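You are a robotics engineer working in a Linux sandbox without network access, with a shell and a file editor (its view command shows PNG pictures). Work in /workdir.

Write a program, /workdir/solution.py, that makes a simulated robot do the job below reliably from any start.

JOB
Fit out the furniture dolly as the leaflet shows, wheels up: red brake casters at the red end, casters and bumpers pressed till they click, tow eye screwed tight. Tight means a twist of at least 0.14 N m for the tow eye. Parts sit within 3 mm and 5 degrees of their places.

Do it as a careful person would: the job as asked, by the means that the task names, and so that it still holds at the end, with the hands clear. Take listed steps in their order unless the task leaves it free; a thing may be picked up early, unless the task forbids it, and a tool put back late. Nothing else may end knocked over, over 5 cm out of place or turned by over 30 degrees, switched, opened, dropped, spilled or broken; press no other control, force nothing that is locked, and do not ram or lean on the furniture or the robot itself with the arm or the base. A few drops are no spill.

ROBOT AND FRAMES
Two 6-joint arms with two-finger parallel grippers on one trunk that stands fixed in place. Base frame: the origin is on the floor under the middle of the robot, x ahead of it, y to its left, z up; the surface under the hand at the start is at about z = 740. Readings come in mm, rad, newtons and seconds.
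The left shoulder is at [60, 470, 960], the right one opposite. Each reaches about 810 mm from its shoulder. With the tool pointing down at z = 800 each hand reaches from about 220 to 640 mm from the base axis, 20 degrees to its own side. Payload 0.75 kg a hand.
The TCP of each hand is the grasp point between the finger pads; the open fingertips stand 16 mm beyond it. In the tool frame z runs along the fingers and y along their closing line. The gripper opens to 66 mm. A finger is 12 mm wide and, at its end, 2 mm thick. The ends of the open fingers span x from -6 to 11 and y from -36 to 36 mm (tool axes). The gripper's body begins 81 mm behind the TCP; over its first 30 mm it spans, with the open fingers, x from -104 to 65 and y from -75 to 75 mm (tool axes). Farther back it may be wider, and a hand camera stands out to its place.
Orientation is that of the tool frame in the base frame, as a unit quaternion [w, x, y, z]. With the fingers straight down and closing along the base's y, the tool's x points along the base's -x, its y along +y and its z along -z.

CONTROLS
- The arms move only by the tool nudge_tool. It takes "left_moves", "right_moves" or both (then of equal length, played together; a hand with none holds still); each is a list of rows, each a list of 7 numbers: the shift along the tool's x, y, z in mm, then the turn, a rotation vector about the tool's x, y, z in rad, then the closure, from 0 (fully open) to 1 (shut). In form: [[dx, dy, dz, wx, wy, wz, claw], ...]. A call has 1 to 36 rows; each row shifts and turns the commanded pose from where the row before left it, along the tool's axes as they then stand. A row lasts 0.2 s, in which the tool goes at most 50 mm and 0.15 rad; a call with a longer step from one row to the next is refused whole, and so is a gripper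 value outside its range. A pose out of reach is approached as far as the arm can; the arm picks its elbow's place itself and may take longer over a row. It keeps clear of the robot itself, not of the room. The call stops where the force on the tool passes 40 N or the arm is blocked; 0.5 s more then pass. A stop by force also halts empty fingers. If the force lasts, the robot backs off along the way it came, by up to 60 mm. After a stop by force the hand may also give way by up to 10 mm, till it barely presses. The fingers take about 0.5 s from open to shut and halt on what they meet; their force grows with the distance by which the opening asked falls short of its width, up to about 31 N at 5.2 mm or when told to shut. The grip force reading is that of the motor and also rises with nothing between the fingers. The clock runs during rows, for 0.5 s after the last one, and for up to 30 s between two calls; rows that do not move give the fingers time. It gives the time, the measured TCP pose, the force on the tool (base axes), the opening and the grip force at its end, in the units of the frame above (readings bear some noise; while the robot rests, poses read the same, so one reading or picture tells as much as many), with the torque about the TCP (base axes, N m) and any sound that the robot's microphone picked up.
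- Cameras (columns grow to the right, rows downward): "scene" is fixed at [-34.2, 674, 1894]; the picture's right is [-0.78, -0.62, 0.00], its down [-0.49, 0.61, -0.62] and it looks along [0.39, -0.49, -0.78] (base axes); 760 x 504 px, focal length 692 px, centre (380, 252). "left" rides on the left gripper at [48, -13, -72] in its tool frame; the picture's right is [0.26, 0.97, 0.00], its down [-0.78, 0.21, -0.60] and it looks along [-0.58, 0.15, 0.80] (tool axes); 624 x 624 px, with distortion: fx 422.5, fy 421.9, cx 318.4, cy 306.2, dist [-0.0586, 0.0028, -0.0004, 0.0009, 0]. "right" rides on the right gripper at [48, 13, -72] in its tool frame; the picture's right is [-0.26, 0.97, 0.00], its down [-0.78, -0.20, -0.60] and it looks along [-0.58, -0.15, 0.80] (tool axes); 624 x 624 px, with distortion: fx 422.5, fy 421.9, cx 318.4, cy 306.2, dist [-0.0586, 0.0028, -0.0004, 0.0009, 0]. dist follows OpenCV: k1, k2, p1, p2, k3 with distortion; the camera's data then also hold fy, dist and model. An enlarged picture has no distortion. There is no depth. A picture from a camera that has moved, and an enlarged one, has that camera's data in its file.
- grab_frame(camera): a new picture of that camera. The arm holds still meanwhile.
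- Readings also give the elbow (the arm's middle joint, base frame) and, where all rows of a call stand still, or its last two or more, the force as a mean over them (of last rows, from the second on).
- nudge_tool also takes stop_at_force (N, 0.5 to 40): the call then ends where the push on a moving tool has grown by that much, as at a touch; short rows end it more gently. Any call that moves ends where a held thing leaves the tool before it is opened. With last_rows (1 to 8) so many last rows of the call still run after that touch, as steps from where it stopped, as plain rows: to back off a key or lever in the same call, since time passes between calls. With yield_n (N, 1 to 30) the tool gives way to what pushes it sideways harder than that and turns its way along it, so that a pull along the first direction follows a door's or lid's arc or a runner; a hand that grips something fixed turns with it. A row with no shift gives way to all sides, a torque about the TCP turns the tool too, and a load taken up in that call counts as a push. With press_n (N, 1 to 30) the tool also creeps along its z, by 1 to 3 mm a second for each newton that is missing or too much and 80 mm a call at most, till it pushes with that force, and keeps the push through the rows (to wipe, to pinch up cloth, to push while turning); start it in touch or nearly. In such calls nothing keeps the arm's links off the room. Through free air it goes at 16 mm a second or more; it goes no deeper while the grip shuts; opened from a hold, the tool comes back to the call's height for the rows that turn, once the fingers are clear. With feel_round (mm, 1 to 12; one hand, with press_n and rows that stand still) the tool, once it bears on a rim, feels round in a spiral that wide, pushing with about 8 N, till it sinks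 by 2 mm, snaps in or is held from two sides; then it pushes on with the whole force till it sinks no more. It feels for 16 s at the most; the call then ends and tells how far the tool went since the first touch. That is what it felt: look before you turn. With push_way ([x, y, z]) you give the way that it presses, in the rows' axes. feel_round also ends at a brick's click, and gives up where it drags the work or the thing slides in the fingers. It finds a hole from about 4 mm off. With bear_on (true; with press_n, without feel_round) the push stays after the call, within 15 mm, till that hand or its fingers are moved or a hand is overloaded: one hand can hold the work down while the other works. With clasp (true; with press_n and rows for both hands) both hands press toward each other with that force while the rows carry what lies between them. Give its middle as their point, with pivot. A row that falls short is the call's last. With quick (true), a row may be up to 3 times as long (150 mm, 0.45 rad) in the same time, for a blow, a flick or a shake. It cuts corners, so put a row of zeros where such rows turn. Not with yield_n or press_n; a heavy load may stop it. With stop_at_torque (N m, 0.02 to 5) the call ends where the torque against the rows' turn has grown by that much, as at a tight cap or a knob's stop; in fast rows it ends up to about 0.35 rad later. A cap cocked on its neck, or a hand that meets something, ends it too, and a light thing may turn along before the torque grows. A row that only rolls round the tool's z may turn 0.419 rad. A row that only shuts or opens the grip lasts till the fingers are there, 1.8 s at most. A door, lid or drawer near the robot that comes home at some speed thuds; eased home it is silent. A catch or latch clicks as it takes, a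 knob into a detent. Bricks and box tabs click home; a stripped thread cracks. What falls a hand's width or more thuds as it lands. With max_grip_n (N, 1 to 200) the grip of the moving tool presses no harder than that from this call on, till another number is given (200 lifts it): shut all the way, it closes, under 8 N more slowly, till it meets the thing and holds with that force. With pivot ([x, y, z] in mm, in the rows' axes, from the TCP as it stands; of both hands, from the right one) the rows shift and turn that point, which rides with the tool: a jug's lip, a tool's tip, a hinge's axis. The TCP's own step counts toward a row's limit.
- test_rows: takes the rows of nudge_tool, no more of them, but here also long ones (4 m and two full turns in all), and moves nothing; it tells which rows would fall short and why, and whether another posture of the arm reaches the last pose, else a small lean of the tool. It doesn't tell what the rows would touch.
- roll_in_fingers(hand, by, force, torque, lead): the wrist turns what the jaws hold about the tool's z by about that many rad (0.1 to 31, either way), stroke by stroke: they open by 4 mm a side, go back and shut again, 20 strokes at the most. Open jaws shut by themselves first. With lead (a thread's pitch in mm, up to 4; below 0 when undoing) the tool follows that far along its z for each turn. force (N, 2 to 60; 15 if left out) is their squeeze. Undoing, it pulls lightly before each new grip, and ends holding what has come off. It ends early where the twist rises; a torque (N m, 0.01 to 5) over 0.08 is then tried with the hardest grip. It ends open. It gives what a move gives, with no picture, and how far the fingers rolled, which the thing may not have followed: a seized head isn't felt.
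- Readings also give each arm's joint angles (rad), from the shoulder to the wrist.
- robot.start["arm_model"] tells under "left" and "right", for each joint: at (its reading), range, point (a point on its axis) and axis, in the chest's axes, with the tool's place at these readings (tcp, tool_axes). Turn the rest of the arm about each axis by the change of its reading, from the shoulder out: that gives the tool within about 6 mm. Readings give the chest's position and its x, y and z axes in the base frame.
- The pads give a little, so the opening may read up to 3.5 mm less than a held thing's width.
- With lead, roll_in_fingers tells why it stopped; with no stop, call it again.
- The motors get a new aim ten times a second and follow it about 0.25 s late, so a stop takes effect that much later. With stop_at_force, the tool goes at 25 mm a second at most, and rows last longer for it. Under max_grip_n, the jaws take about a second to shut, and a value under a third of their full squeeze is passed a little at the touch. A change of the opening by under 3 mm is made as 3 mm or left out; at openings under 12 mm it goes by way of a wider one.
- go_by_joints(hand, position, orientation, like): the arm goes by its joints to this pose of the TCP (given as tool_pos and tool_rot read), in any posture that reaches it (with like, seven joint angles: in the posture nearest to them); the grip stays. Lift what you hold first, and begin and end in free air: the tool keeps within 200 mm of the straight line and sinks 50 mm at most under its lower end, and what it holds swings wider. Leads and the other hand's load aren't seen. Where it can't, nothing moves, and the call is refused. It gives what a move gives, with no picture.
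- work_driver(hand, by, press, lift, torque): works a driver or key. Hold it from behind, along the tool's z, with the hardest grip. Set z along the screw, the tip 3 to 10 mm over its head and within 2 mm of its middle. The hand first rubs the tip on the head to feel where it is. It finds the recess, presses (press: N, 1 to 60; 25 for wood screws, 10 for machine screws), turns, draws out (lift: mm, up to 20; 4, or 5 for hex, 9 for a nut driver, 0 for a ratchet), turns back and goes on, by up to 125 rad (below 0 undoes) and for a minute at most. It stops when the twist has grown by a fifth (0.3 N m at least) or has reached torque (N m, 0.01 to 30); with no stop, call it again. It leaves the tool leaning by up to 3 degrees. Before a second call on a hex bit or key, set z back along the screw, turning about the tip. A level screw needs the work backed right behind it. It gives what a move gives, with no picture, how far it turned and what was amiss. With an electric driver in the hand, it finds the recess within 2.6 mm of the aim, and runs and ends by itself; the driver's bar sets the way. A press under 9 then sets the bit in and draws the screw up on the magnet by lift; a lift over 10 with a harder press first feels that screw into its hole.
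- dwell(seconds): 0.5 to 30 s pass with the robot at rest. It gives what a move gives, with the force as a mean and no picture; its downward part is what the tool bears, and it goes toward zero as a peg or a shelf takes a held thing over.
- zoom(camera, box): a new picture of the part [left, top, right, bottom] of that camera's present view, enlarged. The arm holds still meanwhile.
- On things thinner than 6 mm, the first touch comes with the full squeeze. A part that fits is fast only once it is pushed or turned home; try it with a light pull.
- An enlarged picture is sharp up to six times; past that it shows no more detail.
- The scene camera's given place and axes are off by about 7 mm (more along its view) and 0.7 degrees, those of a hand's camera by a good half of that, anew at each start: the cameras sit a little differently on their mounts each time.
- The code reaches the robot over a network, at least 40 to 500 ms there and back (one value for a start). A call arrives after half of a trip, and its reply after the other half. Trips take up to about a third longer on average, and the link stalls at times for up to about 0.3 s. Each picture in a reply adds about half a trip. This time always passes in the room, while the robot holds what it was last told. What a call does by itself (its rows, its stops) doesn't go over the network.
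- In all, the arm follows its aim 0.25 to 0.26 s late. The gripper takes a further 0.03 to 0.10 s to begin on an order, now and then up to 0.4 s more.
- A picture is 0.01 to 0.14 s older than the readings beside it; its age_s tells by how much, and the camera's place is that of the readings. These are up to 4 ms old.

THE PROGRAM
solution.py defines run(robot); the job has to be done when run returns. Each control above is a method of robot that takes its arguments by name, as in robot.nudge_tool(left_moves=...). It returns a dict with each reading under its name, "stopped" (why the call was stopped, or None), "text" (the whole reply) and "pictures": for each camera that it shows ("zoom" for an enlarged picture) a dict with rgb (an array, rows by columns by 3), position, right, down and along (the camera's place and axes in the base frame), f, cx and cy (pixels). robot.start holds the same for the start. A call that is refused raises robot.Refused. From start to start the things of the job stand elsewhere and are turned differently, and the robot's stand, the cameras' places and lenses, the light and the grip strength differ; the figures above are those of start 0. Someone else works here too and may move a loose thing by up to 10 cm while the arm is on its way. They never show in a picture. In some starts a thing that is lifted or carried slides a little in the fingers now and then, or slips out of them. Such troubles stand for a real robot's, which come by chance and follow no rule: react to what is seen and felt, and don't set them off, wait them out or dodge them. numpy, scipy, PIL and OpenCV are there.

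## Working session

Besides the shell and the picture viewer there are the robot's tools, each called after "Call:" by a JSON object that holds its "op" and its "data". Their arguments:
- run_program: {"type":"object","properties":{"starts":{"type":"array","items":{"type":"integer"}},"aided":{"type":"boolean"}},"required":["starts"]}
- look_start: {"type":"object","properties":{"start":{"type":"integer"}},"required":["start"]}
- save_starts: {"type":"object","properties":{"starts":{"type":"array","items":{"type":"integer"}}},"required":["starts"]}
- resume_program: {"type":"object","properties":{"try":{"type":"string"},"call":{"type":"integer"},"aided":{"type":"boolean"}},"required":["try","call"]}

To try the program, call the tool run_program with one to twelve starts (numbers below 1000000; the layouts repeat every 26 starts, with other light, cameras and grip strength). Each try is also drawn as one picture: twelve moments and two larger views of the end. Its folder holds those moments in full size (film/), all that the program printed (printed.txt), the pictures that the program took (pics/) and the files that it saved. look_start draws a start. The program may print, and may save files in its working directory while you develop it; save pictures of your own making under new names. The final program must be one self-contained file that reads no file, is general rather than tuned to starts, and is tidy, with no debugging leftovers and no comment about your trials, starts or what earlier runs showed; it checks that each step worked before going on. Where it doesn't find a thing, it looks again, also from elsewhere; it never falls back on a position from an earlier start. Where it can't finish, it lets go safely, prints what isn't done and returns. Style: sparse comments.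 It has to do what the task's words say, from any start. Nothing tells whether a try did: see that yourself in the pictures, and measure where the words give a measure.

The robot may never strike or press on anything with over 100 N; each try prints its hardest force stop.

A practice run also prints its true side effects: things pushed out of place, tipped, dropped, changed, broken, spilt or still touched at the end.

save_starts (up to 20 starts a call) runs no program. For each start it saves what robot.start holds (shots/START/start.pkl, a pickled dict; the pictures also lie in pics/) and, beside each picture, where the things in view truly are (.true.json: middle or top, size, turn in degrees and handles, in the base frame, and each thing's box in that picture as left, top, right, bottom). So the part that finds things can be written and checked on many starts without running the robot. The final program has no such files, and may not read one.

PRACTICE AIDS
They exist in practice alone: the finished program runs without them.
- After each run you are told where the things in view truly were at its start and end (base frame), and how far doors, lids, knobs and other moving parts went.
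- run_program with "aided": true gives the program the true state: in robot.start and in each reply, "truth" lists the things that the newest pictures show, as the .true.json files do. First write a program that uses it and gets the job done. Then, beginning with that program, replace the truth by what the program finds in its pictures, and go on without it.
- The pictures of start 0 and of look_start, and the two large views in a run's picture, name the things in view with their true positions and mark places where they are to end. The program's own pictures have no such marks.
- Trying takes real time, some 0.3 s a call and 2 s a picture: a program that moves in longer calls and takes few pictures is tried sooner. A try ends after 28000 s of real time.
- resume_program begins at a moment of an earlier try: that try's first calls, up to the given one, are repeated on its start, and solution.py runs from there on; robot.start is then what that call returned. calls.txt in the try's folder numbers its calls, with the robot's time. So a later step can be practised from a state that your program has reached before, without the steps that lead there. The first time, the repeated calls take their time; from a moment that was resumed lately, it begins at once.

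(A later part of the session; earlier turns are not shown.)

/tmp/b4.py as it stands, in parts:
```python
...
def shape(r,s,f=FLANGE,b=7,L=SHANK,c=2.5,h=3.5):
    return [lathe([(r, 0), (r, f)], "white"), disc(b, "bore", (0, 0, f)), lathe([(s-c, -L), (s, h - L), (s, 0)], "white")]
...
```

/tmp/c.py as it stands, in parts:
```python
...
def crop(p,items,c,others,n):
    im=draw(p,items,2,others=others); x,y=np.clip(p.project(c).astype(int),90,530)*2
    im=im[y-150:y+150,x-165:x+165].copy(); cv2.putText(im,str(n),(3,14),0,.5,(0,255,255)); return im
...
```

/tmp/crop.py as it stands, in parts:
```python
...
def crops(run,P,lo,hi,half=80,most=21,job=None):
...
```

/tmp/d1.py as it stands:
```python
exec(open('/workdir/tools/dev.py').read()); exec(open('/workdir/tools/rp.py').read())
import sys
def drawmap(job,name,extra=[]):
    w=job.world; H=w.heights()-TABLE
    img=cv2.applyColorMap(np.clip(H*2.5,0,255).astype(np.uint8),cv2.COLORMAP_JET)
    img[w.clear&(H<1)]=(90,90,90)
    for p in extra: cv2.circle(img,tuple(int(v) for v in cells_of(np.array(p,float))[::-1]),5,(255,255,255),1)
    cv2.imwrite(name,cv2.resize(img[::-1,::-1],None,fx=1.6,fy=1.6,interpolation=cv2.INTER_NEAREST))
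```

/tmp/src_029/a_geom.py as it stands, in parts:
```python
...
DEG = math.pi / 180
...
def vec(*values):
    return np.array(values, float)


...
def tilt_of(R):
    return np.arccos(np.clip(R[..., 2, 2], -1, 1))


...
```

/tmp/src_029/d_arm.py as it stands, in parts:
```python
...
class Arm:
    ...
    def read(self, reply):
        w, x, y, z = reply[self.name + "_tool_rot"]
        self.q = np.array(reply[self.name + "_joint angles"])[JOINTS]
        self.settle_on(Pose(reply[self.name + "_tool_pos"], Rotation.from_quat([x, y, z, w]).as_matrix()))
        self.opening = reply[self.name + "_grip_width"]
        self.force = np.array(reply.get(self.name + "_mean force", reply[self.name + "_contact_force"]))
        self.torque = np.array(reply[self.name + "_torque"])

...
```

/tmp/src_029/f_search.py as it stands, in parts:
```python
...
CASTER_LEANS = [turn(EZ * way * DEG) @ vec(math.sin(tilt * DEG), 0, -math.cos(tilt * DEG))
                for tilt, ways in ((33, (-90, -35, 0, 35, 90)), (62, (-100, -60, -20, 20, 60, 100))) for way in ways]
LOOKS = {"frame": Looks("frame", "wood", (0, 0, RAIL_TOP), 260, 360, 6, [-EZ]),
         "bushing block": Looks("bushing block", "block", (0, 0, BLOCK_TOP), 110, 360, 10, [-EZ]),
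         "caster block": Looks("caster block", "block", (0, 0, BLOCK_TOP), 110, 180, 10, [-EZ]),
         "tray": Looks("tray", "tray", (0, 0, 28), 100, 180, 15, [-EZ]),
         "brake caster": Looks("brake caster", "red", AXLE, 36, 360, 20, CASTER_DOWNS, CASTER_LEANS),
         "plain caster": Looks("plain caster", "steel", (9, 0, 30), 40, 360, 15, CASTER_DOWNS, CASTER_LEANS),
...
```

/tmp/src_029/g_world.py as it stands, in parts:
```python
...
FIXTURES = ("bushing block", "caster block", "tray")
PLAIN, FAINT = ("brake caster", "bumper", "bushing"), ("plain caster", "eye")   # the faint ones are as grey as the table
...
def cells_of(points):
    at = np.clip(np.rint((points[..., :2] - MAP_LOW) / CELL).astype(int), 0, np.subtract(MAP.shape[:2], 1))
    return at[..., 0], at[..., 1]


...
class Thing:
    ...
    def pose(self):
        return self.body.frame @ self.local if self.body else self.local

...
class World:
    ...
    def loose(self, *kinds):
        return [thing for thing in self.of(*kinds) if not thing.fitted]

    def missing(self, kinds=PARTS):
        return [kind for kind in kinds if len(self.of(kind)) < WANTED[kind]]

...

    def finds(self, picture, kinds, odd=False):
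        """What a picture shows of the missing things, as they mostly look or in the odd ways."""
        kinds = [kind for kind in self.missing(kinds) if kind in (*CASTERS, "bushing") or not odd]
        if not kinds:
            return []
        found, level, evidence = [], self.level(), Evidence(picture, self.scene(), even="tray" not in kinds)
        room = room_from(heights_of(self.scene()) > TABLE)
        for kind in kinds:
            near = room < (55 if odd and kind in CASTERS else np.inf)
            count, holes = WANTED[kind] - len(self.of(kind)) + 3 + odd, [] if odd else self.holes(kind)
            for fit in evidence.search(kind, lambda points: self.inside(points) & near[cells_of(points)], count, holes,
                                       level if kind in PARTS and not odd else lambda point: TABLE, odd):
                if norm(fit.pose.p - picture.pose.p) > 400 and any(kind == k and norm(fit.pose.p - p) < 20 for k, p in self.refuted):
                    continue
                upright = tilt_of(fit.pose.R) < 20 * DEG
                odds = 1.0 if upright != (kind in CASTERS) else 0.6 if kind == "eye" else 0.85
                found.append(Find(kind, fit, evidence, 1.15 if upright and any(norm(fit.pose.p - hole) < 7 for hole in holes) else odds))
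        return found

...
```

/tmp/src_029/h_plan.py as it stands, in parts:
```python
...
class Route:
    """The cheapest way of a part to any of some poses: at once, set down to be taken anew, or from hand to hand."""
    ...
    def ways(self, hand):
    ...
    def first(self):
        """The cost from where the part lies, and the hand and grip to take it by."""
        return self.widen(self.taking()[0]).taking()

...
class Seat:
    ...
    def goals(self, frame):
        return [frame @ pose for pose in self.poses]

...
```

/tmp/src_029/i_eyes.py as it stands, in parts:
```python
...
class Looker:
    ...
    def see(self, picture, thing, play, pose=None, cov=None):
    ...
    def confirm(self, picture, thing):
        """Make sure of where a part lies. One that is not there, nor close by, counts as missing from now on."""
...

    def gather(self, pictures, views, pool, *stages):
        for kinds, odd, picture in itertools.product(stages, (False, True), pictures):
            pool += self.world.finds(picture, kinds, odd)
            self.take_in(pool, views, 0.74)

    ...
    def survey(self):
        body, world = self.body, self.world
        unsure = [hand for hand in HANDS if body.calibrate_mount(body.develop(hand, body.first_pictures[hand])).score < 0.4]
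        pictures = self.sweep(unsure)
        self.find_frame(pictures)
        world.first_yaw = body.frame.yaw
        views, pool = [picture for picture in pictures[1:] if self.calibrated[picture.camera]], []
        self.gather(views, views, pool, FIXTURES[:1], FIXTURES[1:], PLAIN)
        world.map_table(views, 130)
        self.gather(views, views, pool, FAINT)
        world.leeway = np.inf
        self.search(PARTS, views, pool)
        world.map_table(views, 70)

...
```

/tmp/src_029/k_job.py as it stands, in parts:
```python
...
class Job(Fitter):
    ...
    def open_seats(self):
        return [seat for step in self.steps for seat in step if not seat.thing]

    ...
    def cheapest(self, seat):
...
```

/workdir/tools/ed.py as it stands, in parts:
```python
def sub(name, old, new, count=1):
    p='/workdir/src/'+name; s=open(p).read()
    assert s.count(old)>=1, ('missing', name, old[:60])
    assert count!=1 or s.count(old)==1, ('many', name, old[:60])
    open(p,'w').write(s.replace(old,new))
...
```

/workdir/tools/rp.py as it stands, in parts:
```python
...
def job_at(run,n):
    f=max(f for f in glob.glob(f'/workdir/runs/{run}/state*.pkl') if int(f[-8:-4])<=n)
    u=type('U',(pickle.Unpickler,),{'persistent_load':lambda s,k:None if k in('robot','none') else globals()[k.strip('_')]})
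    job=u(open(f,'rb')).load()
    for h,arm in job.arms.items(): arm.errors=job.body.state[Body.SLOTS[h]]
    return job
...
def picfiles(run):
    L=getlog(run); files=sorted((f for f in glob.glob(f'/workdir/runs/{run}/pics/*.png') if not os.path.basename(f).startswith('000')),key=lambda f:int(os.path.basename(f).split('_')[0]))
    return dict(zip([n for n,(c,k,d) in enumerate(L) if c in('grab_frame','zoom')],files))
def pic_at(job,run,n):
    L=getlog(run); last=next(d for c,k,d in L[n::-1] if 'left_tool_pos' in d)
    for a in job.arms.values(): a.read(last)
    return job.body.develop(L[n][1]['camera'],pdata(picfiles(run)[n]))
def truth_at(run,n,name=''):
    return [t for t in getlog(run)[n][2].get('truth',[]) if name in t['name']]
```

```bash
cd /workdir; cat src/j_hands.py
```

```text
# ---------------------------------------------------------------- taking, placing, pressing and screwing

# How far a part enters its seat, and how far its leading end lies below its origin.
ENTRY = {"bumper": PIN_HEIGHT, "bushing": SHANK, "eye": EYE_SHANK, "plain caster": STEM, "brake caster": STEM}
TIP = {**ENTRY, "bumper": 0.0}
HOVER, RISE = 5.0, 6.0                     # how far over its hole a part is lined up, and the run-up above that
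DITHER = [(r * math.cos(a * DEG), r * math.sin(a * DEG)) for r, angles in ((0, (0, 0)), (1.6, (0, 180, 90, 270)), (0, (0,)),
                                                                           (3, (30, 210, 90, 270, 150, 330))) for a in angles]
BEARING = 5.8                              # N as read; with less, a hand that stands still is only held by its joints' friction
PRESSES = (11, 17, 22, 27, 32)             # N, one after the other until the part clicks
TIGHT = 0.42                               # N m as read, the joint's friction included
PITCH = 1.25


class Slid(Trouble):
    """The part has moved in the fingers so far that its way has to be planned anew."""


class Fitter(Looker):
    def grasp(self, thing, goals, mounting):
        body, world = self.body, self.world
        cost, hand, grip = Route(world, thing, goals(), mounting).first()
        arm = self.arms[hand] if np.isfinite(cost) else self.nearer_arm(thing.middle)
        picture = self.overlook(arm, thing.middle, like=(thing.pose @ grip.tool).R)
        self.review(picture)
        self.confirm(picture, thing)
        cost, hand, grip = Route(world, thing, goals(), mounting).first()
        if not np.isfinite(cost):
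            world.open_up(picture, thing.middle)
            raise Trouble(f"the {thing.kind} cannot be reached")
        arm, target = self.arms[hand], thing.pose @ grip.tool
        self.make_room_for(arm)
        wide = Relief(world.heights(thing)).cost(arm, [thing.pose.moved(EZ * 14)], [Grip(grip.tool, OPENING)])[0, 0] < 0.4
        arm.claw = 0.0 if wide else 1 - grip.gape / OPENING
        body.follow({arm: self.way_to(arm, target.moved(EZ * 41)) + [target.moved(EZ * 16)]})
        fit = self.see(body.photo(hand), thing, 9)
        thing.failed.append((hand, target.R))
        unmoved = fit.score > 0.4 and norm(gap(fit.pose, thing.pose) * (1, 1, 1, 30, 30, 30)) < 4.5
        if not good(thing.kind, fit) and not unmoved:
            body.follow({arm: [arm.tool.moved(EZ * 40)]})
            raise Trouble(f"the {thing.kind} is not between the fingers")
        world.settle(thing, fit.pose)
        target = thing.pose @ grip.tool
        arm.claw = 1 - grip.gape / OPENING
        body.follow({arm: [target.moved(EZ * 10), target]})
        body.trim(arm, target, PINCH, sideways=1.3)
        body.grip(0, arm)
        if abs(arm.opening - grip.width) > 2.6:
            body.grip(grip.gape, arm)
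            body.follow({arm: [arm.tool.moved(EZ * 50)]})
            raise Trouble(f"the {thing.kind} was not gripped well")
        self.loads[hand] = thing, grip.slid(grip.tool @ Pose((target.inv() @ arm.tool).p * (1, 0, 1)))
        return arm

    def take(self, thing, goals, mounting):
        arm = self.grasp(thing, goals, mounting)
        self.lift(arm, ENTRY[thing.kind] + 14 if tilt_of(thing.pose.R) < 20 * DEG else 35)
        self.check_load(arm, self.body.photo(arm.name))
        thing.failed.pop()

    def lift(self, arm, height):
        """Raise a held part. In the frame a little is tried first, and one that sticks there is let go."""
        start, thing = arm.tool, self.carried(arm.name)
        if self.world.on_frame(self.held_pose(arm).p):
            self.body.follow({arm: [start.moved(EZ * 15)]})
            if arm.tool.p[2] < start.p[2] + 6:
                self.let_go(arm, start @ self.loads[arm.name][1].tool.inv())
                raise Trouble(f"the {thing.kind} sticks")
        thing.clicks = 0
        self.body.follow({arm: [start.moved(EZ * height)]})

    def let_go(self, arm, pose):
        thing, grip = self.loads.pop(arm.name)
        self.body.grip(grip.gape, arm)
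        self.world.settle(thing, pose)
        self.body.follow({arm: [arm.tool.moved(EZ * 30 - arm.tool.R[:, 2] * 18)]})

    def hold_at(self, arm, pose):
        """The tool's pose that has the held part at this pose. An upright eye is held plumb, to be turned."""
        thing, grip = self.loads[arm.name]
        tool = pose @ grip.tool
        if thing.kind == "eye" and np.isfinite(grip.mount_cost) and tilt_of(pose.R) < DEG:
            return tool.turned(swing(tool.R[:, 2], -EZ), pose @ (-EZ * EYE_SHANK))
        return tool

    def held_pose(self, arm):
        return arm.tool @ self.loads[arm.name][1].tool.inv()

    def height_over(self, arm, goal):
        return self.held_pose(arm).p[2] - goal.p[2]

    def lower(self, arm, goal, height, force=0.0, rise=0.0):
        """Lead the held part to a height over its goal, first up by `rise`, and push; gives the height that it got to."""
        start = self.height_over(arm, goal) + rise
        steps = np.linspace(start, height, 2 + int(abs(start - height) / 5))
        path = [arm.solve(self.hold_at(arm, goal.moved(EZ * step))) for step in ([start, *steps] if rise else steps[1:])]
        return self.push_along(arm, goal, path, force)

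    def push_along(self, arm, goal, path, force):
        stopped = self.body.play({arm: arm.rows(path, force, self.held_pose(arm).p) + arm.still(2)})
        if stopped and (force < PRESSES[0] or "left the tool" in stopped):
            raise (Trouble if "left the tool" in stopped else Lost)(stopped)
        return self.height_over(arm, goal)

    def stir(self, arm, goal):
        """Push lightly while the waist and the wrist lead the part's tip round a small circle."""
        tip = self.held_pose(arm) @ (-EZ * TIP[self.carried(arm.name).kind])
        steer = np.linalg.pinv(arm.jacobian(arm.q, tip)[:2] * (1, 0, 0, 1, 1, 0))
        circle = [2.2 * vec(math.cos(angle), math.sin(angle)) for angle in np.arange(12) * math.pi / 6]
        return self.push_along(arm, goal, [arm.q + steer @ shift for shift in [*circle, vec(0, 0)]], 2)

    def wriggle(self, arm, goal):
        """Turn the held part a little about its axis, where it is; gives the goal turned likewise."""
        thing, grip = self.loads[arm.name]
        held, angles = self.held_pose(arm), vec(-1.25, 1.25, -1, 1, -0.5, 0.5) * TWIST * DEG
        poses = [goal.moved(EZ * 12).turned(turn(EZ * angle)) for angle in angles]
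        cost = Relief(self.world.heights(thing)).cost(arm, poses, [grip.narrowed()], 0)[:, 0]
        if not np.isfinite(cost.min()):
            return goal
        spins = turns(EZ, np.linspace(0, angles[(cost + 1 / np.abs(angles)).argmin()], 9)[1:])
        self.push_along(arm, goal, [arm.solve(self.hold_at(arm, held.turned(R))) for R in spins], 1.5)
        return goal.turned(spins[-1])

    def feel_down(self, arm, goal, height, gently=False):
        """Lower the held part a little at a time, until it is at a height or rests on something; gives its height."""
        at, stalls, force = self.height_over(arm, goal), 0, 0.0
        while at > height + 1 and stalls < (1 if gently else 2) and force < 7 and not (gently and arm.force[2] > 1.5 * BEARING):
            step = min(arm.stride, at - height + 1)
            before, at = at, self.lower(arm, goal, at - step, force)
            stalls, force = (0, 0.0) if before - at > 0.4 * step else (stalls + (arm.force[2] > BEARING), force + 1.5)
        return at

    def peck(self, arm, goal, rim, depth):
        self.lower(arm, goal, rim - 1 - arm.stride, rise=RISE)
        return self.feel_down(arm, goal, rim - depth)

    def sight(self, arm, hole, doubt=0.3):
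        """Look at the held part and its hole; tells whether the frame or block with the hole is seen."""
        picture = self.body.photo(arm.name)
        if hole.block:
            fit = self.see(picture, hole.block, 8)
            seen = fit.score > 0.35
            self.world.settle(hole.block, fit.pose if seen else hole.block.pose)
        else:
            seen = self.check_frame(picture, doubt)
        if self.check_load(arm, picture):
            raise Slid
        return seen

    def approach(self, arm, hole, height):
        """Stop on the way to a hole where the held part hides the least of what tells its place, and look."""
        thing, grip = self.loads[arm.name]
        picture, relief = self.body.develop(arm.name, self.body.first_pictures[arm.name]), Relief(self.world.heights(thing))
        shape, base = SHAPES[hole.block.kind if hole.block else "frame"], hole.carrier

        def blur(pose):
            tool = self.hold_at(arm, pose)
            points = pose @ part_points(thing.kind)
            if (points[:, 2] < relief.levels[1][2][0][cells_of(points)]).any():
                return np.inf
            picture.pose = tool @ arm.mount()
            edges = Edges(picture, shape, base, [(SHAPES[thing.kind], pose)])
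            pixels, slopes = pixel_slopes(picture, edges, base)
            information = slopes.T @ (slopes * (edges.weight * picture.shows(pixels))[:, None])
            cov = np.linalg.inv(information + np.linalg.inv(about(spread(4, 0.5), base.p - picture.pose.p)))
            return math.sqrt(np.trace(about(cov, hole.pose.p - base.p)[:2, :2])) + 0.1 * relief.cost(arm, [pose], [grip], 0)[0, 0]

        places = [hole.pose.moved((x, y, height + 28)) for x, y in itertools.product((0, -35, 35), repeat=2)]
        self.travel(arm, self.hold_at(arm, min(places, key=blur)))
        if not self.sight(arm, hole, 1.5):
            raise Lost("the place for a part is not where it was")
        self.body.follow({arm: [self.hold_at(arm, hole.pose.moved(EZ * rise)) for rise in (height + 22, height + 2)]})

    def line_up(self, arm, hole, height, offset):
        """Bring the held part over its hole by sight, and rehearse the way down; gives the goal aimed at."""
        for _ in range(3):
            self.sight(arm, hole)
            goal = hole.pose.moved((*offset, 0))
            want = self.hold_at(arm, goal.moved(EZ * height))
            if not np.isfinite(arm.strain(want.R, want.p)):
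                raise Slid
            miss = gap(want, arm.tool)
            for _ in range(2):
                self.lower(arm, goal, height, rise=RISE)
                arm.rested_freely()
            if norm(miss[:2]) < 4 and norm(miss[3:]) < 4 * DEG:
                break
        return goal

    def enter(self, arm, goal):
        """Start the held part into its hole, unless it is in already; gives the goal as it is felt then."""
        kind, hole, held = self.carried(arm.name).kind, Hole(self.world, goal), self.held_pose(arm)
        rim, depth = ENTRY[kind], {"bushing": 3.2, "eye": 4}.get(kind, ENTRY[kind] - 7)
        if norm((held.p - goal.p)[:2]) < 8 and held.p[2] < goal.p[2] + rim - depth:
            return flat(*held.p[:2], held.yaw, goal.p[2])
        self.approach(arm, hole, rim + HOVER)
        for offset in DITHER:
            goal = self.line_up(arm, hole, rim + HOVER, offset)
            height = self.peck(arm, goal, rim, depth + 3)
            # Stirring would swing the smaller parts in the fingers.
            if height > rim - depth and kind not in ("bushing", "eye"):
                self.stir(arm, goal)
                height = self.feel_down(arm, goal, rim - depth - 3)
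            if height < rim - depth:
                return goal.moved((self.held_pose(arm).p - goal.p) * (1, 1, 0))
            self.body.follow({arm: [self.hold_at(arm, goal.moved(EZ * (rim + HOVER + 4)))]})
        raise Trouble(f"the {kind} does not go into its hole")

    def ease_down(self, arm, goal):
        """Set a bushing straight by sight, and twist it where it binds, for a push would wedge it; gives the goal as it is then."""
        for _ in range(5):
            self.check_load(arm, self.body.photo(arm.name))
            held, height = self.held_pose(arm), self.height_over(arm, goal)
            goal = flat(*(held @ (-EZ * min(height + 3, SHANK)))[:2], held.yaw, goal.p[2])
            if tilt_of(held.R) > 3 * DEG:
                self.lower(arm, goal, height)
            if self.feel_down(arm, goal, 2, gently=True) < 6:
                break
            goal = self.wriggle(arm, goal)
            if self.feel_down(arm, goal, 2) < 6:
                break
        return goal

    def stand_in(self, arm, goal):
        """Leave the held part standing in a hole; tells whether it was felt to go all the way down."""
        goal = self.enter(arm, goal)
        if self.carried(arm.name).kind == "bushing":
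            goal = self.ease_down(arm, goal)
        else:
            self.feel_down(arm, goal, 2)
        height = self.height_over(arm, goal)
        self.let_go(arm, goal.moved(EZ * height * (height > 6)))
        return height < 6

    def set_down(self, arm, pose):
        thing = self.carried(arm.name)
        if not self.world.in_hole(thing, pose):
            self.travel(arm, self.hold_at(arm, pose.moved(EZ * 14)))
            if self.check_load(arm, self.body.photo(arm.name)):
                raise Slid
            self.body.trim(arm, self.hold_at(arm, pose.moved(EZ * 10)), sideways=3, upright=4)
            self.feel_down(arm, pose, -3, gently=True)
            self.let_go(arm, pose)
        else:
            self.stand_in(arm, pose)

    def sits(self, arm, thing, seat):
        """How far above its seat a part is seen to sit; None if it is not there, or not straight."""
        picture = self.body.photo(arm.name)
        self.check_frame(picture)
        pose = Pose(self.body.frame @ seat.point, turn(EZ * thing.pose.yaw))
        fits = [self.see(picture, thing, 3, pose.moved(EZ * rise), spread((0.7, 0.7, 4), 1.5, 6)) for rise in (0, 8, 16)]
        fit = max(fits, key=lambda fit: fit.score)
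        if fit.score > GOOD_SCORE.get(thing.kind, 0.6) - 0.1 and tilt_of(fit.pose.R) < 6 * DEG and norm((fit.pose.p - pose.p)[:2]) < 3.5:
            return fit.pose.p[2] - pose.p[2]

    def drop_in(self, arm, goal, seat):
        thing = self.carried(arm.name)
        felt, height = self.stand_in(arm, goal), self.sits(arm, thing, seat)
        return felt if height is None else height < 3

    def press_home(self, arm, goal, seat):
        thing, clicks = self.carried(arm.name), self.body.clicks
        goal = self.enter(arm, goal)
        height = self.lower(arm, goal, min(self.height_over(arm, goal), 1), 4)
        for force in PRESSES:
            if self.body.clicks > clicks or height < -7:
                break
            height = self.lower(arm, goal, max(height - 2, 0) if height > 3 else height - 0.5, force)
        self.let_go(arm, goal)
        thing.clicks = max(thing.clicks + self.body.clicks - clicks, 0)
        height = self.sits(arm, thing, seat)
        return thing.clicks > 0 and (height is None or height < 5)

    def start_eye(self, arm, goal):
        """Put the eye's tip into the insert and turn it till the thread takes; gives the goal as it is then."""
        hole, above = Hole(self.world, goal), EYE_SHANK + HOVER
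        self.approach(arm, hole, above)
        # A touch on the rail beside the insert tells the height that the eye must sink below.
        along = self.body.frame.R[:, 0]
        goal = self.line_up(arm, hole, above, along[:2] * math.copysign(12, along @ (arm.shoulder - goal.p)))
        rim = self.peck(arm, goal, EYE_SHANK, 9)
        for offset in DITHER:
            self.body.follow({arm: [self.hold_at(arm, pose.moved(EZ * (rim + HOVER + 4))) for pose in (goal, hole.pose)]})
            goal = self.line_up(arm, hole, rim + HOVER, offset)
            self.peck(arm, goal, rim, 5)
            for _ in range(2):
                height = self.push_along(arm, goal, arm.rolled(2.75), 2)
            goal = flat(*goal.p[:2], self.held_pose(arm).yaw, goal.p[2])
            if height < rim - 2.8:
                return goal
        raise Trouble("the eye does not go into the insert")

    def screw_in(self, arm, goal, seat):
        body, thing = self.body, self.carried(arm.name)
        goal = min(spun(goal, 5), key=lambda pose: abs(arm.solve(self.hold_at(arm, pose))[5] * arm.signs[5] + 2.7))
        goal = self.start_eye(arm, goal)
        del self.loads[arm.name]
        body.grip(52, arm)
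        self.world.settle(thing, goal.moved(EZ * 7))
        body.follow({arm: [arm.tool.moved(EZ * 14)]})
        return self.tighten(arm, thing, seat)

    def screw_on(self, thing, seat):
        arm = self.nearer_arm(thing.pose.p)
        self.make_room_for(arm)
        self.travel(arm, Pose(thing.pose.p + EZ * 55, downward(heading(thing.pose.p - arm.shoulder))), 58)
        return self.tighten(arm, thing, seat)

    def see_eye_in(self, arm, thing, seat):
        """Find how the eye stands in the insert; gives its height, or None if it does not stand there."""
        picture = self.body.photo(arm.name)
        if not self.check_frame(picture):
            raise Lost("the frame is not where it was")
        axis = self.body.frame @ seat.point
        guesses = [pose for rise in (0, 3.5, 7) for pose in spun(Pose(axis + EZ * rise), 8, 180)]
        fit = find_eye(picture, guesses, 1.5, self.world.scene(thing), spread((0.7, 0.7, 2.5), 1.5, 5))
        if good("eye", fit) and norm((fit.pose.p - axis)[:2]) < 3.5:
            self.world.settle(thing, flat(*axis[:2], fit.pose.yaw, fit.pose.p[2]))
            return fit.pose.p[2] - axis[2]

    def tighten(self, arm, thing, seat):
        body, height, sure = self.body, 7.0, False
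        for _ in range(24):
            height = height if sure else self.see_eye_in(arm, thing, seat)
            if height is None:
                break
            # The fingers close across the ring, the wrist as far back as it goes.
            axis = body.frame @ seat.point
            holds = [Pose(axis + EZ * (height + 34.5), downward(thing.pose.yaw + k * math.pi)) for k in range(2)]
            hold = min(holds, key=lambda pose: abs(arm.solve(pose)[5] * arm.signs[5] + 1.55))
            body.follow({arm: [hold]})
            body.trim(arm, hold, sideways=1.5, upright=2.5, tries=3)
            body.grip(0, arm)
            start, sure = arm.roll, 2.5 < arm.opening < 10
            tight = sure and self.wind(arm, min(start + math.pi, 3.0), 2.0 * (height > 6))
            body.grip(52, arm)
            height = max(height - (arm.roll - start) * PITCH / (2 * math.pi), 0)
            self.world.settle(thing, flat(*axis[:2], arm.tool.yaw if sure else thing.pose.yaw, axis[2] + height))
            if tight:
                body.follow({arm: [arm.tool.moved(EZ * 20)]})
                height, sure = self.see_eye_in(arm, thing, seat), False
                if height is None or height < 2.5:
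                    body.follow({arm: [arm.tool.moved(EZ * 30)]})
                    return True
        self.last_seen = thing.middle
        self.world.things.remove(thing)
        raise Trouble("the eye does not come tight")

    def wind(self, arm, end, sink):
        """Roll the wrist on to an angle; tells whether the eye came tight before that."""
        while arm.roll < end - 0.25:
            if not self.body.play({arm: arm.rows(arm.rolled(end - arm.roll, sink)) + arm.still(1)}, stop_at_torque=0.1):
                break
            for _ in range(30):
                self.body.play({arm: arm.twist(0.022) + arm.still(1)})
                if arm.torque[2] > TIGHT:
                    self.body.play({arm: arm.twist(-0.035) + arm.still(1)})
                    return True
                if arm.roll > 3.02:
                    break
        return False

    def hand_over(self, giver, pose, taken):
        body, taker = self.body, self.arms[OTHER[giver.name]]
        thing, given = self.loads[giver.name]
        self.make_room_for(giver)
        self.travel(giver, self.hold_at(giver, pose))
        if self.check_load(giver, body.photo(giver.name)):
            raise Slid
        target = self.held_pose(giver) @ taken.tool
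        way = target.R[:, 2]
        self.travel(taker, target.moved(-way * 95 + EY * SIDE[taker.name] * 40), OPENING)
        seen = self.held_pose(giver)
        for back, play in ((55, 14), (18, 7)):
            body.follow({taker: [(seen @ taken.tool).moved(-way * back)]})
            picture = body.photo(taker.name)
            fit = locate(picture, SHAPES[thing.kind], [seen], spread(play / 2, 3), play * 3.5, backdrop=None)
            if fit.score < 0.35:
                body.follow({taker: [target.moved(-way * 95)]})
                raise Trouble(f"the {thing.kind} is not seen in the other hand")
            seen, taker.claw = fit.pose, 1 - taken.gape / OPENING
        target = seen @ taken.tool
        body.follow({taker: [target]})
        body.trim(taker, target, PINCH, sideways=1.3)
        body.grip(0, taker)
        leaving = giver if abs(taker.opening - taken.width) < 3.5 else taker
        if leaving is giver:
            self.loads = {taker.name: (thing, taken)}
        body.grip((given if leaving is giver else taken).gape, leaving)
        back = leaving.tool.moved(-leaving.tool.R[:, 2] * 70)
        body.follow({leaving: [back, back.moved(EY * SIDE[leaving.name] * 50 + EZ * 20)]})
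        self.send(WAIT, [leaving.name])
        if leaving is taker:
            raise Trouble(f"the {thing.kind} was not gripped well")
        self.check_load(taker, body.photo(taker.name))

    def slide_frame(self, shift):
        body, arms = self.body, list(self.arms.values())
        self.make_room_for(arms[0])
        for arm in arms:
            tool = shift.grips[arm.name].tool
            self.travel(arm, (body.frame @ tool).moved(EZ * 40), OPENING)
            if not self.check_frame(body.photo(arm.name), 1.5):
                raise Lost("the frame is not where it was")
            if norm(body.frame.p - shift.path[0].p) > 9:
                raise Trouble("the frame has moved")
            frame = body.frame
            body.follow({arm: [(frame @ tool).moved(EZ * 20)]})
            body.trim(arm, (frame @ tool).moved(EZ * 18), PINCH, sideways=1.2, upright=3)
            body.follow({arm: [frame @ tool]})
            body.trim(arm, frame @ tool, PINCH, sideways=2.5, upright=2.5)
        body.grip(0, *arms)
        if all(abs(arm.opening - 54) < 4 for arm in arms):
            holds = {arm: shift.path[0].inv() @ arm.tool for arm in arms}
            path = [a.toward(b, share) for a, b in zip(shift.path, shift.path[1:]) for share in (0.25, 0.5, 0.75, 1)]
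            body.play({arm: arm.rows([arm.solve(frame @ holds[arm]) for frame in path]) + arm.still(2) for arm in arms})
            ends = {arm: path[-1] @ holds[arm] for arm in arms}
            body.play({arm: arm.rows([arm.solve(ends[arm].moved((ends[arm].p - arm.tool.p) * (1, 1, 0)))]) + arm.still(2) for arm in arms})
            body.play({arm: arm.rows([arm.solve(ends[arm])]) + arm.still(1) for arm in arms})
            body.reset_frame(path[-1].moved(np.mean([arm.tool.p - ends[arm].p for arm in arms], 0)), 7, 3)
        body.grip(OPENING, *arms)
        body.follow({arm: [arm.tool.moved(EZ * 55)] for arm in arms})
        for arm in arms:
            self.see_frame(body.photo(arm.name))
        self.send(WAIT)
```

```bash
cd /workdir; cat src/c_parts.py; cat tools/rp.py; cat /tmp/crop.py; ls runs | tail -8; ls runs/029_start21 | grep -v jpg | head -40
```

```text
# ---------------------------------------------------------------- the things, in their own axes (mm)

RAIL_TOP, BAR_TOP, BLOCK_TOP = 41.0, 22.0, 34.0
FLANGE, SHANK, STEM, EYE_SHANK, RING = 10.0, 28.0, 30.0, 11.0, 22.0
SOCKETS = [vec(x, y, RAIL_TOP) for x in (-125, 125) for y in (-82.5, 82.5)]
INSERT = vec(0, -82.5, RAIL_TOP)
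PIN_X, PIN_Y, PIN_HEIGHT = 152.3, 24.0, 17.0
AXLE = vec(14, 0, 43)


def frame_shape():
    solids = [disc(8, "brass", INSERT, used=False), disc(4.15, "hole", INSERT, thick=0.12)]
    for side in (-1, 1):
        solids += [box((-160, 160), (55 * side, 110 * side), (BAR_TOP, RAIL_TOP), "wood"),
                   box((90 * side, 160 * side), (-110, 110), (2, BAR_TOP), "red" if side > 0 else "wood"),
                   box((91 * side, 159 * side), (-109, 109), (0, 2), "void", used=False),
                   box((147.5, 159), (56.5 * side, 108.5 * side), (RAIL_TOP, RAIL_TOP + 0.06), "red")]
        for end in (-1, 1):
            solids += [disc(4, "screw", (101 * end, y * side, RAIL_TOP), thick=0.5) for y in (65.5, 99.5)]
            solids.append(lathe([(3, 0), (3, PIN_HEIGHT - 4), (1.5, PIN_HEIGHT)], "steel",
                                (PIN_X * end, PIN_Y * side, BAR_TOP), sides=12, used=False))
    return solids + [disc(9.25, "hole", socket) for socket in SOCKETS]


def bushing_shape():
    return [lathe([(14.3, 0), (14.3, FLANGE)], "white"), disc(7.4, "bore", (0, 0, FLANGE)),
            lathe([(7.35, -SHANK), (9.15, 3 - SHANK), (9.15, 0)], "white")]


def bumper_shape():
    return [box((-17, 17), (-40, 40), (0, 25.8), "black"), box((-12.2, 12.2), (-12.2, 12.2), (25.8, 26), "yellow"),
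            *[disc(3.9, "void", (0, y, 25.8)) for y in (-PIN_Y, PIN_Y)]]


def caster_shape(paint):
    tread = [(22.5, -9), (24.25, -8.25), (25, -6.5), (25, 6.5), (24.25, 8.25), (22.5, 9)]
    plate = [(-13.8, 12), (13.6, 12)] + [(AXLE[0] + 7.7 * math.cos(a), AXLE[2] + 7.7 * math.sin(a))
                                         for a in np.arange(5) * math.pi / 4]
    solids = [lathe(tread, paint, AXLE, EY), lathe([(15, -9.2), (15, 9.2)], "hub", AXLE, EY),
              lathe([(14, 0), (16, 2), (16, 10), (14, 12)], "steel"),
              lathe([(3.2, -STEM), (5, 6 - STEM), (5, 0)], "steel", sides=16)]
    solids += [Solid([(x, side * y, z) for x, z in plate for y in (10.8, 12.8)], "steel") for side in (-1, 1)]
    return solids + [box((12, 40), (-10.5, 10.5), (11.7, 15.5), "red")] * (paint == "red")


def eye_shape():
    ring = [[((13.9 + 3.9 * math.cos(b)) * math.cos(a), 3.9 * math.sin(b), RING + (13.9 + 3.9 * math.cos(b)) * math.sin(a))
             for b in np.arange(12) * math.pi / 6] for a in np.arange(15) * math.pi / 7]
    return [lathe([(9.8, 0), (9.8, 2.9)], "steel"), disc(9.8, "screw", (0, 0, 2.9)),
            lathe([(3, -EYE_SHANK), (4, 1 - EYE_SHANK), (4, 0)], "steel", sides=16),
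            *[Solid(a + b, "steel") for a, b in zip(ring, ring[1:])]]


def block_shape(half, holes, radius):
    return [box((-half[0], half[0]), (-half[1], half[1]), (0, BLOCK_TOP), "block"),
            *[disc(radius, "hole", hole) for hole in holes]]


def finger_shapes(opening):
    wedge = [(8.4, -0.07, 16), (-1.6, -0.07, 16), (8.3, 1.85, 16), (-1.6, 1.85, 16),
             (22.7, 7.2, -36), (-19.9, 4.9, -36), (18.9, 24.25, -36), (-19.9, 24.25, -36)]
    return [Solid([(x, side * (opening / 2 + y), z) for x, y, z in wedge], "finger") for side in (-1, 1)]


def carriage_shapes(opening):
    steps = [(5, -36), (27, -36), (-5, -55), (42, -70), (-5, -81), (42, -81)]
    return [Solid([(x, side * (opening / 2 + y), z) for x in (-24, 24) for y, z in steps], "finger") for side in (-1, 1)]


PALM = [box((-30, 30), (-62, 62), (-111, -81), "finger"), box((-104, -50), (-21, 21), (-140, -88), "finger"),
        box((30, 65), (-28, 28), (-100, -66), "finger"), box((-35, 35), (-35, 35), (-215, -111), "finger")]


def hand_shapes(opening):
    return finger_shapes(opening) + carriage_shapes(opening) + PALM


BUSHING_HOLES = [vec(x, y, BLOCK_TOP) for x in (-30, 30) for y in (-55, 0)]
EYE_HOLE = vec(0, 55, BLOCK_TOP)
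CASTER_HOLES = [vec(x, y, BLOCK_TOP) for x in (-35, 35) for y in (-40, 40)]
SHAPES = {"frame": frame_shape(), "bushing": bushing_shape(), "bumper": bumper_shape(), "eye": eye_shape(),
          "plain caster": caster_shape("grey"), "brake caster": caster_shape("red"),
          "bushing block": block_shape((55, 80), BUSHING_HOLES, 9.8),
          "caster block": block_shape((60, 70), CASTER_HOLES, 6.2),
          "tray": [box((-64, 64), (-49, 49), (0, 28), "tray")]}
exec(open('/workdir/tools/log.py').read())
import functools
getlog=functools.lru_cache(None)(readlog)
def job_at(run,n):
    f=max(f for f in glob.glob(f'/workdir/runs/{run}/state*.pkl') if int(f[-8:-4])<=n)
    u=type('U',(pickle.Unpickler,),{'persistent_load':lambda s,k:None if k in('robot','none') else globals()[k.strip('_')]})
    job=u(open(f,'rb')).load()
    for h,arm in job.arms.items(): arm.errors=job.body.state[Body.SLOTS[h]]
    return job
@functools.lru_cache(None)
def picfiles(run):
    L=getlog(run); files=sorted((f for f in glob.glob(f'/workdir/runs/{run}/pics/*.png') if not os.path.basename(f).startswith('000')),key=lambda f:int(os.path.basename(f).split('_')[0]))
    return dict(zip([n for n,(c,k,d) in enumerate(L) if c in('grab_frame','zoom')],files))
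def pic_at(job,run,n):
    L=getlog(run); last=next(d for c,k,d in L[n::-1] if 'left_tool_pos' in d)
    for a in job.arms.values(): a.read(last)
    return job.body.develop(L[n][1]['camera'],pdata(picfiles(run)[n]))
def truth_at(run,n,name=''):
    return [t for t in getlog(run)[n][2].get('truth',[]) if name in t['name']]
exec(open('/tmp/d1.py').read())
def crops(run,P,lo,hi,half=80,most=21,job=None):
    job=job or job_at(run,hi); out=[]
    for n in picfiles(run):
        if not lo<=n<=hi: continue
        pic=pic_at(job,run,n)
        if pic.has_in_view(P,0):
            px=pic.project(P[None])[0]; s=pic.f[0]/norm(P-pic.pose.p); h=int(min(half*s,300))
            img=cv2.copyMakeBorder(np.clip(pic.rgb,0,255).astype(np.uint8),h,h,h,h,0); x,y=px.astype(int)+h
            c=cv2.resize(img[y-h:y+h,x-h:x+h,::-1],(220,220),interpolation=cv2.INTER_CUBIC); cv2.putText(c,'%d %s %.1f'%(n,pic.camera[0],s),(2,14),0,.5,(0,255,0)); out.append((-s,n,c))
    out=[c for _,n,c in sorted(sorted(out,key=lambda o:o[0])[:most],key=lambda o:o[1])]
    while len(out)%6: out.append(0*out[0])
    return np.vstack([np.hstack(out[k:k+6]) for k in range(0,len(out),6)])
if __name__=='__main__' and len(sys.argv)>1 and sys.argv[1]=='go':
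    cv2.imwrite('/tmp/a.png',np.vstack([crops('029_start21',vec(678,-253,760),551,796,most=6),crops('029_start36',vec(415,174,757),53,157,most=6),crops('029_start38',vec(417,185,751),217,365,most=12)]))
028_start25
029_start20
029_start21
029_start23
029_start25
029_start35
029_start36
029_start38
calls.txt
film
film.png
log.pkl
pics
printed.txt
solution.py
state0042.pkl
state0065.pkl
state0109.pkl
state0116.pkl
state0145.pkl
state0244.pkl
state0288.pkl
state0337.pkl
state0365.pkl
state0392.pkl
state0421.pkl
state0462.pkl
state0479.pkl
state0496.pkl
state0513.pkl
state0539.pkl
state0553.pkl
state0592.pkl
state0596.pkl
state0693.pkl
trace.txt
```

```bash
cd /workdir; cat > /tmp/q1.py <<'E'
exec(open('/tmp/crop.py').read().split("if __name__")[0])
run='029_start21'
for n in picfiles(run):
    if n>551:
        t=truth_at(run,n,'brake')
        if t: print(n,t); break
cv2.imwrite('/tmp/a.png',crops(run,vec(678,-253,760),551,796,half=60,most=12))
# stable stances by convex hull
for kind,com in (('brake caster',vec(8,0,22)),('plain caster',vec(7,0,22))):
    pts=LOOKS[kind].corners
    h=ConvexHull(pts)
    seen=[]
    for eq,s in zip(h.equations,h.simplices):
        n=eq[:3]; d=-(n@com+eq[3]); p=com+d*n
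        A=pts[s]; w=np.linalg.lstsq(np.vstack([A.T,np.ones(3)]),np.append(p,1),rcond=None)[0]
        if w.min()>-0.03: print(kind,np.round(n,2),round(d,1),'tilt',round(math.degrees(math.acos(-n[2]))),np.round(w,2))
E
python3 /tmp/q1.py
```

```text
555 [{'name': 'brake caster', 'centre': [563.0, -93.0, 754.0], 'size': [56.0, 32.0, 80.0], 'yaw': -117.0, 'tilt': 91, 'foot_top_z': [735.0, 774.0]}, {'name': 'brake caster', 'centre': [678.0, -253.0, 760.0], 'size': [56.0, 32.0, 80.0], 'yaw': 7.0, 'tilt': 49, 'foot_top_z': [713.0, 808.0]}]
brake caster [ 0.75  0.   -0.66] 30.8 tilt 49 [0.38 0.24 0.38]
brake caster [ 0.1  -0.99  0.03] 14.8 tilt 92 [0.39 0.23 0.38]
brake caster [ 0.14 -0.99  0.01] 14.8 tilt 91 [0.63 0.   0.37]
brake caster [-0.99 -0.    0.14] 22.1 tilt 98 [0.2 0.6 0.2]
brake caster [0.1  0.99 0.03] 14.8 tilt 92 [0.39 0.38 0.23]
brake caster [0.14 0.99 0.01] 14.8 tilt 91 [0.   0.63 0.37]
brake caster [1.   0.   0.03] 31.8 tilt 92 [0.28 0.28 0.45]
brake caster [ 0.29 -0.    0.96] 46.8 tilt 163 [0.5  0.07 0.43]
plain caster [ 0.88 -0.   -0.47] 21.2 tilt 62 [0.36 0.36 0.29]
plain caster [0.09 1.   0.04] 14.9 tilt 92 [ 0.4   0.62 -0.02]
plain caster [-0.99  0.    0.14] 21.1 tilt 98 [0.2 0.6 0.2]
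plain caster [0.1  0.99 0.03] 14.9 tilt 92 [0.08 0.38 0.54]
plain caster [ 0.09 -1.    0.04] 14.9 tilt 92 [ 0.62  0.4  -0.02]
plain caster [ 0.1  -0.99  0.03] 14.9 tilt 92 [0.54 0.38 0.08]
plain caster [ 0.29 -0.    0.96] 47.1 tilt 163 [0.5  0.12 0.38]
```

View /tmp/a.png

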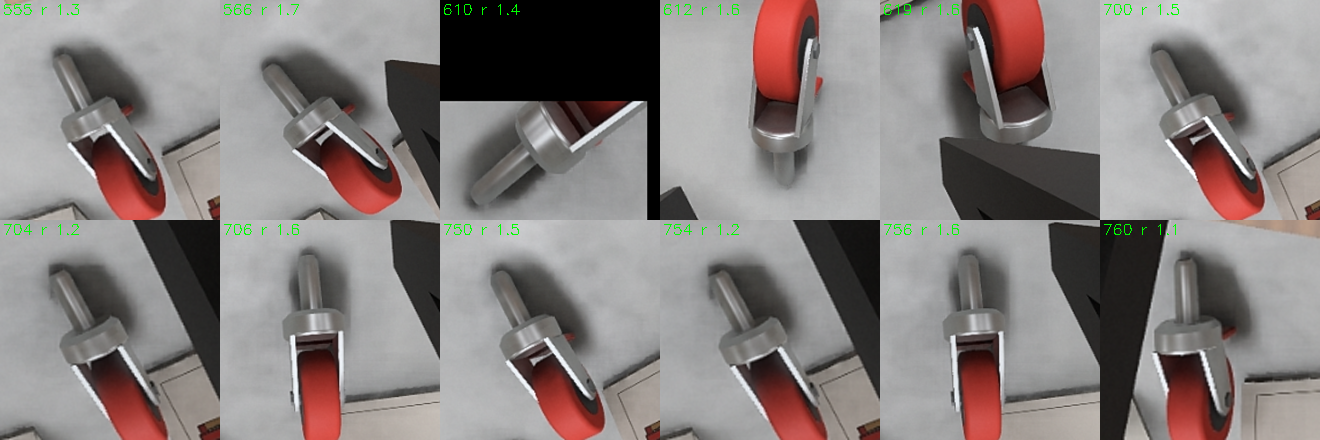

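```bash
cd /workdir; cat tools/ed.py; cat > /tmp/e1.py <<'E'
exec(open('/workdir/tools/ed.py').read())
sub('f_search.py',"""for tilt, ways in ((33, (-90, -35, 0, 35, 90)), (62, (-100, -60, -20, 20, 60, 100))) for way in ways]""",
"""for tilt, ways in ((33, (-90, -35, 0, 35, 90)), (52, (0,)), (62, (-100, -60, -20, 20, 60, 100)), (95, (0, 180)))
                for way in ways]""")
sub('g_world.py','''    def finds(self, picture, kinds, odd=False):
        """What a picture shows of the missing things, as they mostly look or in the odd ways."""''',
'''    def finds(self, picture, kinds, odd=False, prop=np.inf):
        """What a picture shows of the missing things, as they mostly look or in the odd ways (casters within `prop` of a thing)."""''')
sub('g_world.py',"near = room < (55 if odd","near = room < (prop if odd")
sub('i_eyes.py',"""    def gather(self, pictures, views, pool, *stages):""","""    def gather(self, pictures, views, pool, *stages, prop=np.inf):""")
sub('i_eyes.py',"pool += self.world.finds(picture, kinds, odd)","pool += self.world.finds(picture, kinds, odd, prop)")
sub('i_eyes.py',"FIXTURES[:1], FIXTURES[1:], PLAIN)","FIXTURES[:1], FIXTURES[1:], PLAIN, prop=55)")
sub('i_eyes.py',"self.gather(views, views, pool, FAINT)","self.gather(views, views, pool, FAINT, prop=55)")
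E
python3 /tmp/e1.py
cat > /tmp/q2.py <<'E'
exec(open('/tmp/d1.py').read())
import time
run='029_start21'
job=job_at(run,693); w=job.world
print([(t.kind,np.round(t.pose.p),t.fitted) for t in w.things if 'brake' in t.kind], w.leeway, w.beyond[cells_of(vec(678,-253,760))])
views=[];pool=[]
for n in (700,704,706):
    pic=pic_at(job,run,n); t=time.time()
    views.append(pic); job.gather([pic],views,pool,['brake caster'])
    print(n,time.time()-t,[(np.round(f.middle),round(f.quality,2),round(tilt_of(f.fit.pose.R)/DEG)) for f in pool],[(np.round(t.middle),round(tilt_of(t.pose.R)/DEG)) for t in w.loose('brake caster')])
    if not w.missing(): break
th=w.loose('brake caster')[0]
seat=job.open_seats()[0]
print(job.cheapest(seat))
r=Route(w,th,seat.goals(job.body.frame)); c,h,g=r.first(); print(c,h,np.round((th.pose@g.tool).R[:,2],2),g.width)
for n in (750,754,756):
    pic=pic_at(job,run,n); job.confirm(pic,th); print(np.round(th.middle),round(tilt_of(th.pose.R)/DEG), job.see(pic,th,9).score)
drawmap(job,'/tmp/a.png',[th.middle])
E
python3 /tmp/q2.py
```

```text
def sub(name, old, new, count=1):
    p='/workdir/src/'+name; s=open(p).read()
    assert s.count(old)>=1, ('missing', name, old[:60])
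    assert count!=1 or s.count(old)==1, ('many', name, old[:60])
    open(p,'w').write(s.replace(old,new))
def between(name, a, b, new):
    p='/workdir/src/'+name; s=open(p).read(); i=s.index(a); j=s.index(b,i+1) if b else len(s)
    open(p,'w').write(s[:i]+new+s[j:])
[('brake caster', array([430., -46., 791.]), True)] 70 57.0
700 0.32699012756347656 [] []
704 0.4520089626312256 [] []
706 0.3842909336090088 [] []Traceback (most recent call last):
  File "/tmp/q2.py", line 12, in <module>
    th=w.loose('brake caster')[0]
       ~~~~~~~~~~~~~~~~~~~~~~~^^^
IndexError: list index out of range
```

```bash
cd /workdir; cat > /tmp/q2.py <<'E'
exec(open('/tmp/d1.py').read())
import time
run='029_start21'
job=job_at(run,693); w=job.world
P=vec(678,-253,760)
print([round(w.beyond[cells_of(P+d)]) for d in (vec(0,0,0),vec(20,0,0),vec(40,0,0),vec(60,0,0))])
drawmap(job,'/tmp/m.png',[P])
w.leeway=np.inf
views=[];pool=[]
for n in (700,704,706):
    pic=pic_at(job,run,n); t=time.time()
    views.append(pic); job.gather([pic],views,pool,['brake caster'])
    print(n,time.time()-t,[(np.round(f.middle),round(f.quality,2),round(tilt_of(f.fit.pose.R)/DEG)) for f in pool],[(np.round(t.middle),round(tilt_of(t.pose.R)/DEG)) for t in w.loose('brake caster')])
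    if not w.missing(): break
th=w.loose('brake caster')[0]
seat=job.open_seats()[0]
print(job.cheapest(seat))
r=Route(w,th,seat.goals(job.body.frame)); c,h,g=r.first(); print(c,h,np.round((th.pose@g.tool).R[:,2],2),g.width)
for n in (750,754,756):
    pic=pic_at(job,run,n); job.confirm(pic,th); print(np.round(th.middle),round(tilt_of(th.pose.R)/DEG), job.see(pic,th,9).score)
drawmap(job,'/tmp/m2.png',[th.middle])
print(picfiles(run)[700],picfiles(run)[706])
E
python3 /tmp/q2.py; python3 - <<'E'
exec(open('/tmp/d1.py').read())
run='029_start21'
ims=[cv2.imread(picfiles(run)[700]),cv2.imread('/tmp/m.png')]
ims=[cv2.resize(i,None,fx=500/i.shape[0],fy=500/i.shape[0]) for i in ims]
cv2.imwrite('/tmp/a.png',np.hstack(ims))
E
```

```text
[57, 78, 96, 116]
700 2.079899787902832 [(array([ 690., -260.,  763.]), np.float64(0.79), 48)] []
704 0.5492799282073975 [] [(array([ 689., -261.,  765.]), 51)]
(inf, <__main__.Thing object at 0x7f520514d640>)
inf left [ 0.05  0.01 -1.  ] 25.3
[ 689. -261.  766.] 51 0.7504137324637464
[ 688. -261.  766.] 52 0.7023114165395458
[ 686. -261.  768.] 59 0.6829001078879597
/workdir/runs/029_start21/pics/757_right.png /workdir/runs/029_start21/pics/763_right.png
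```

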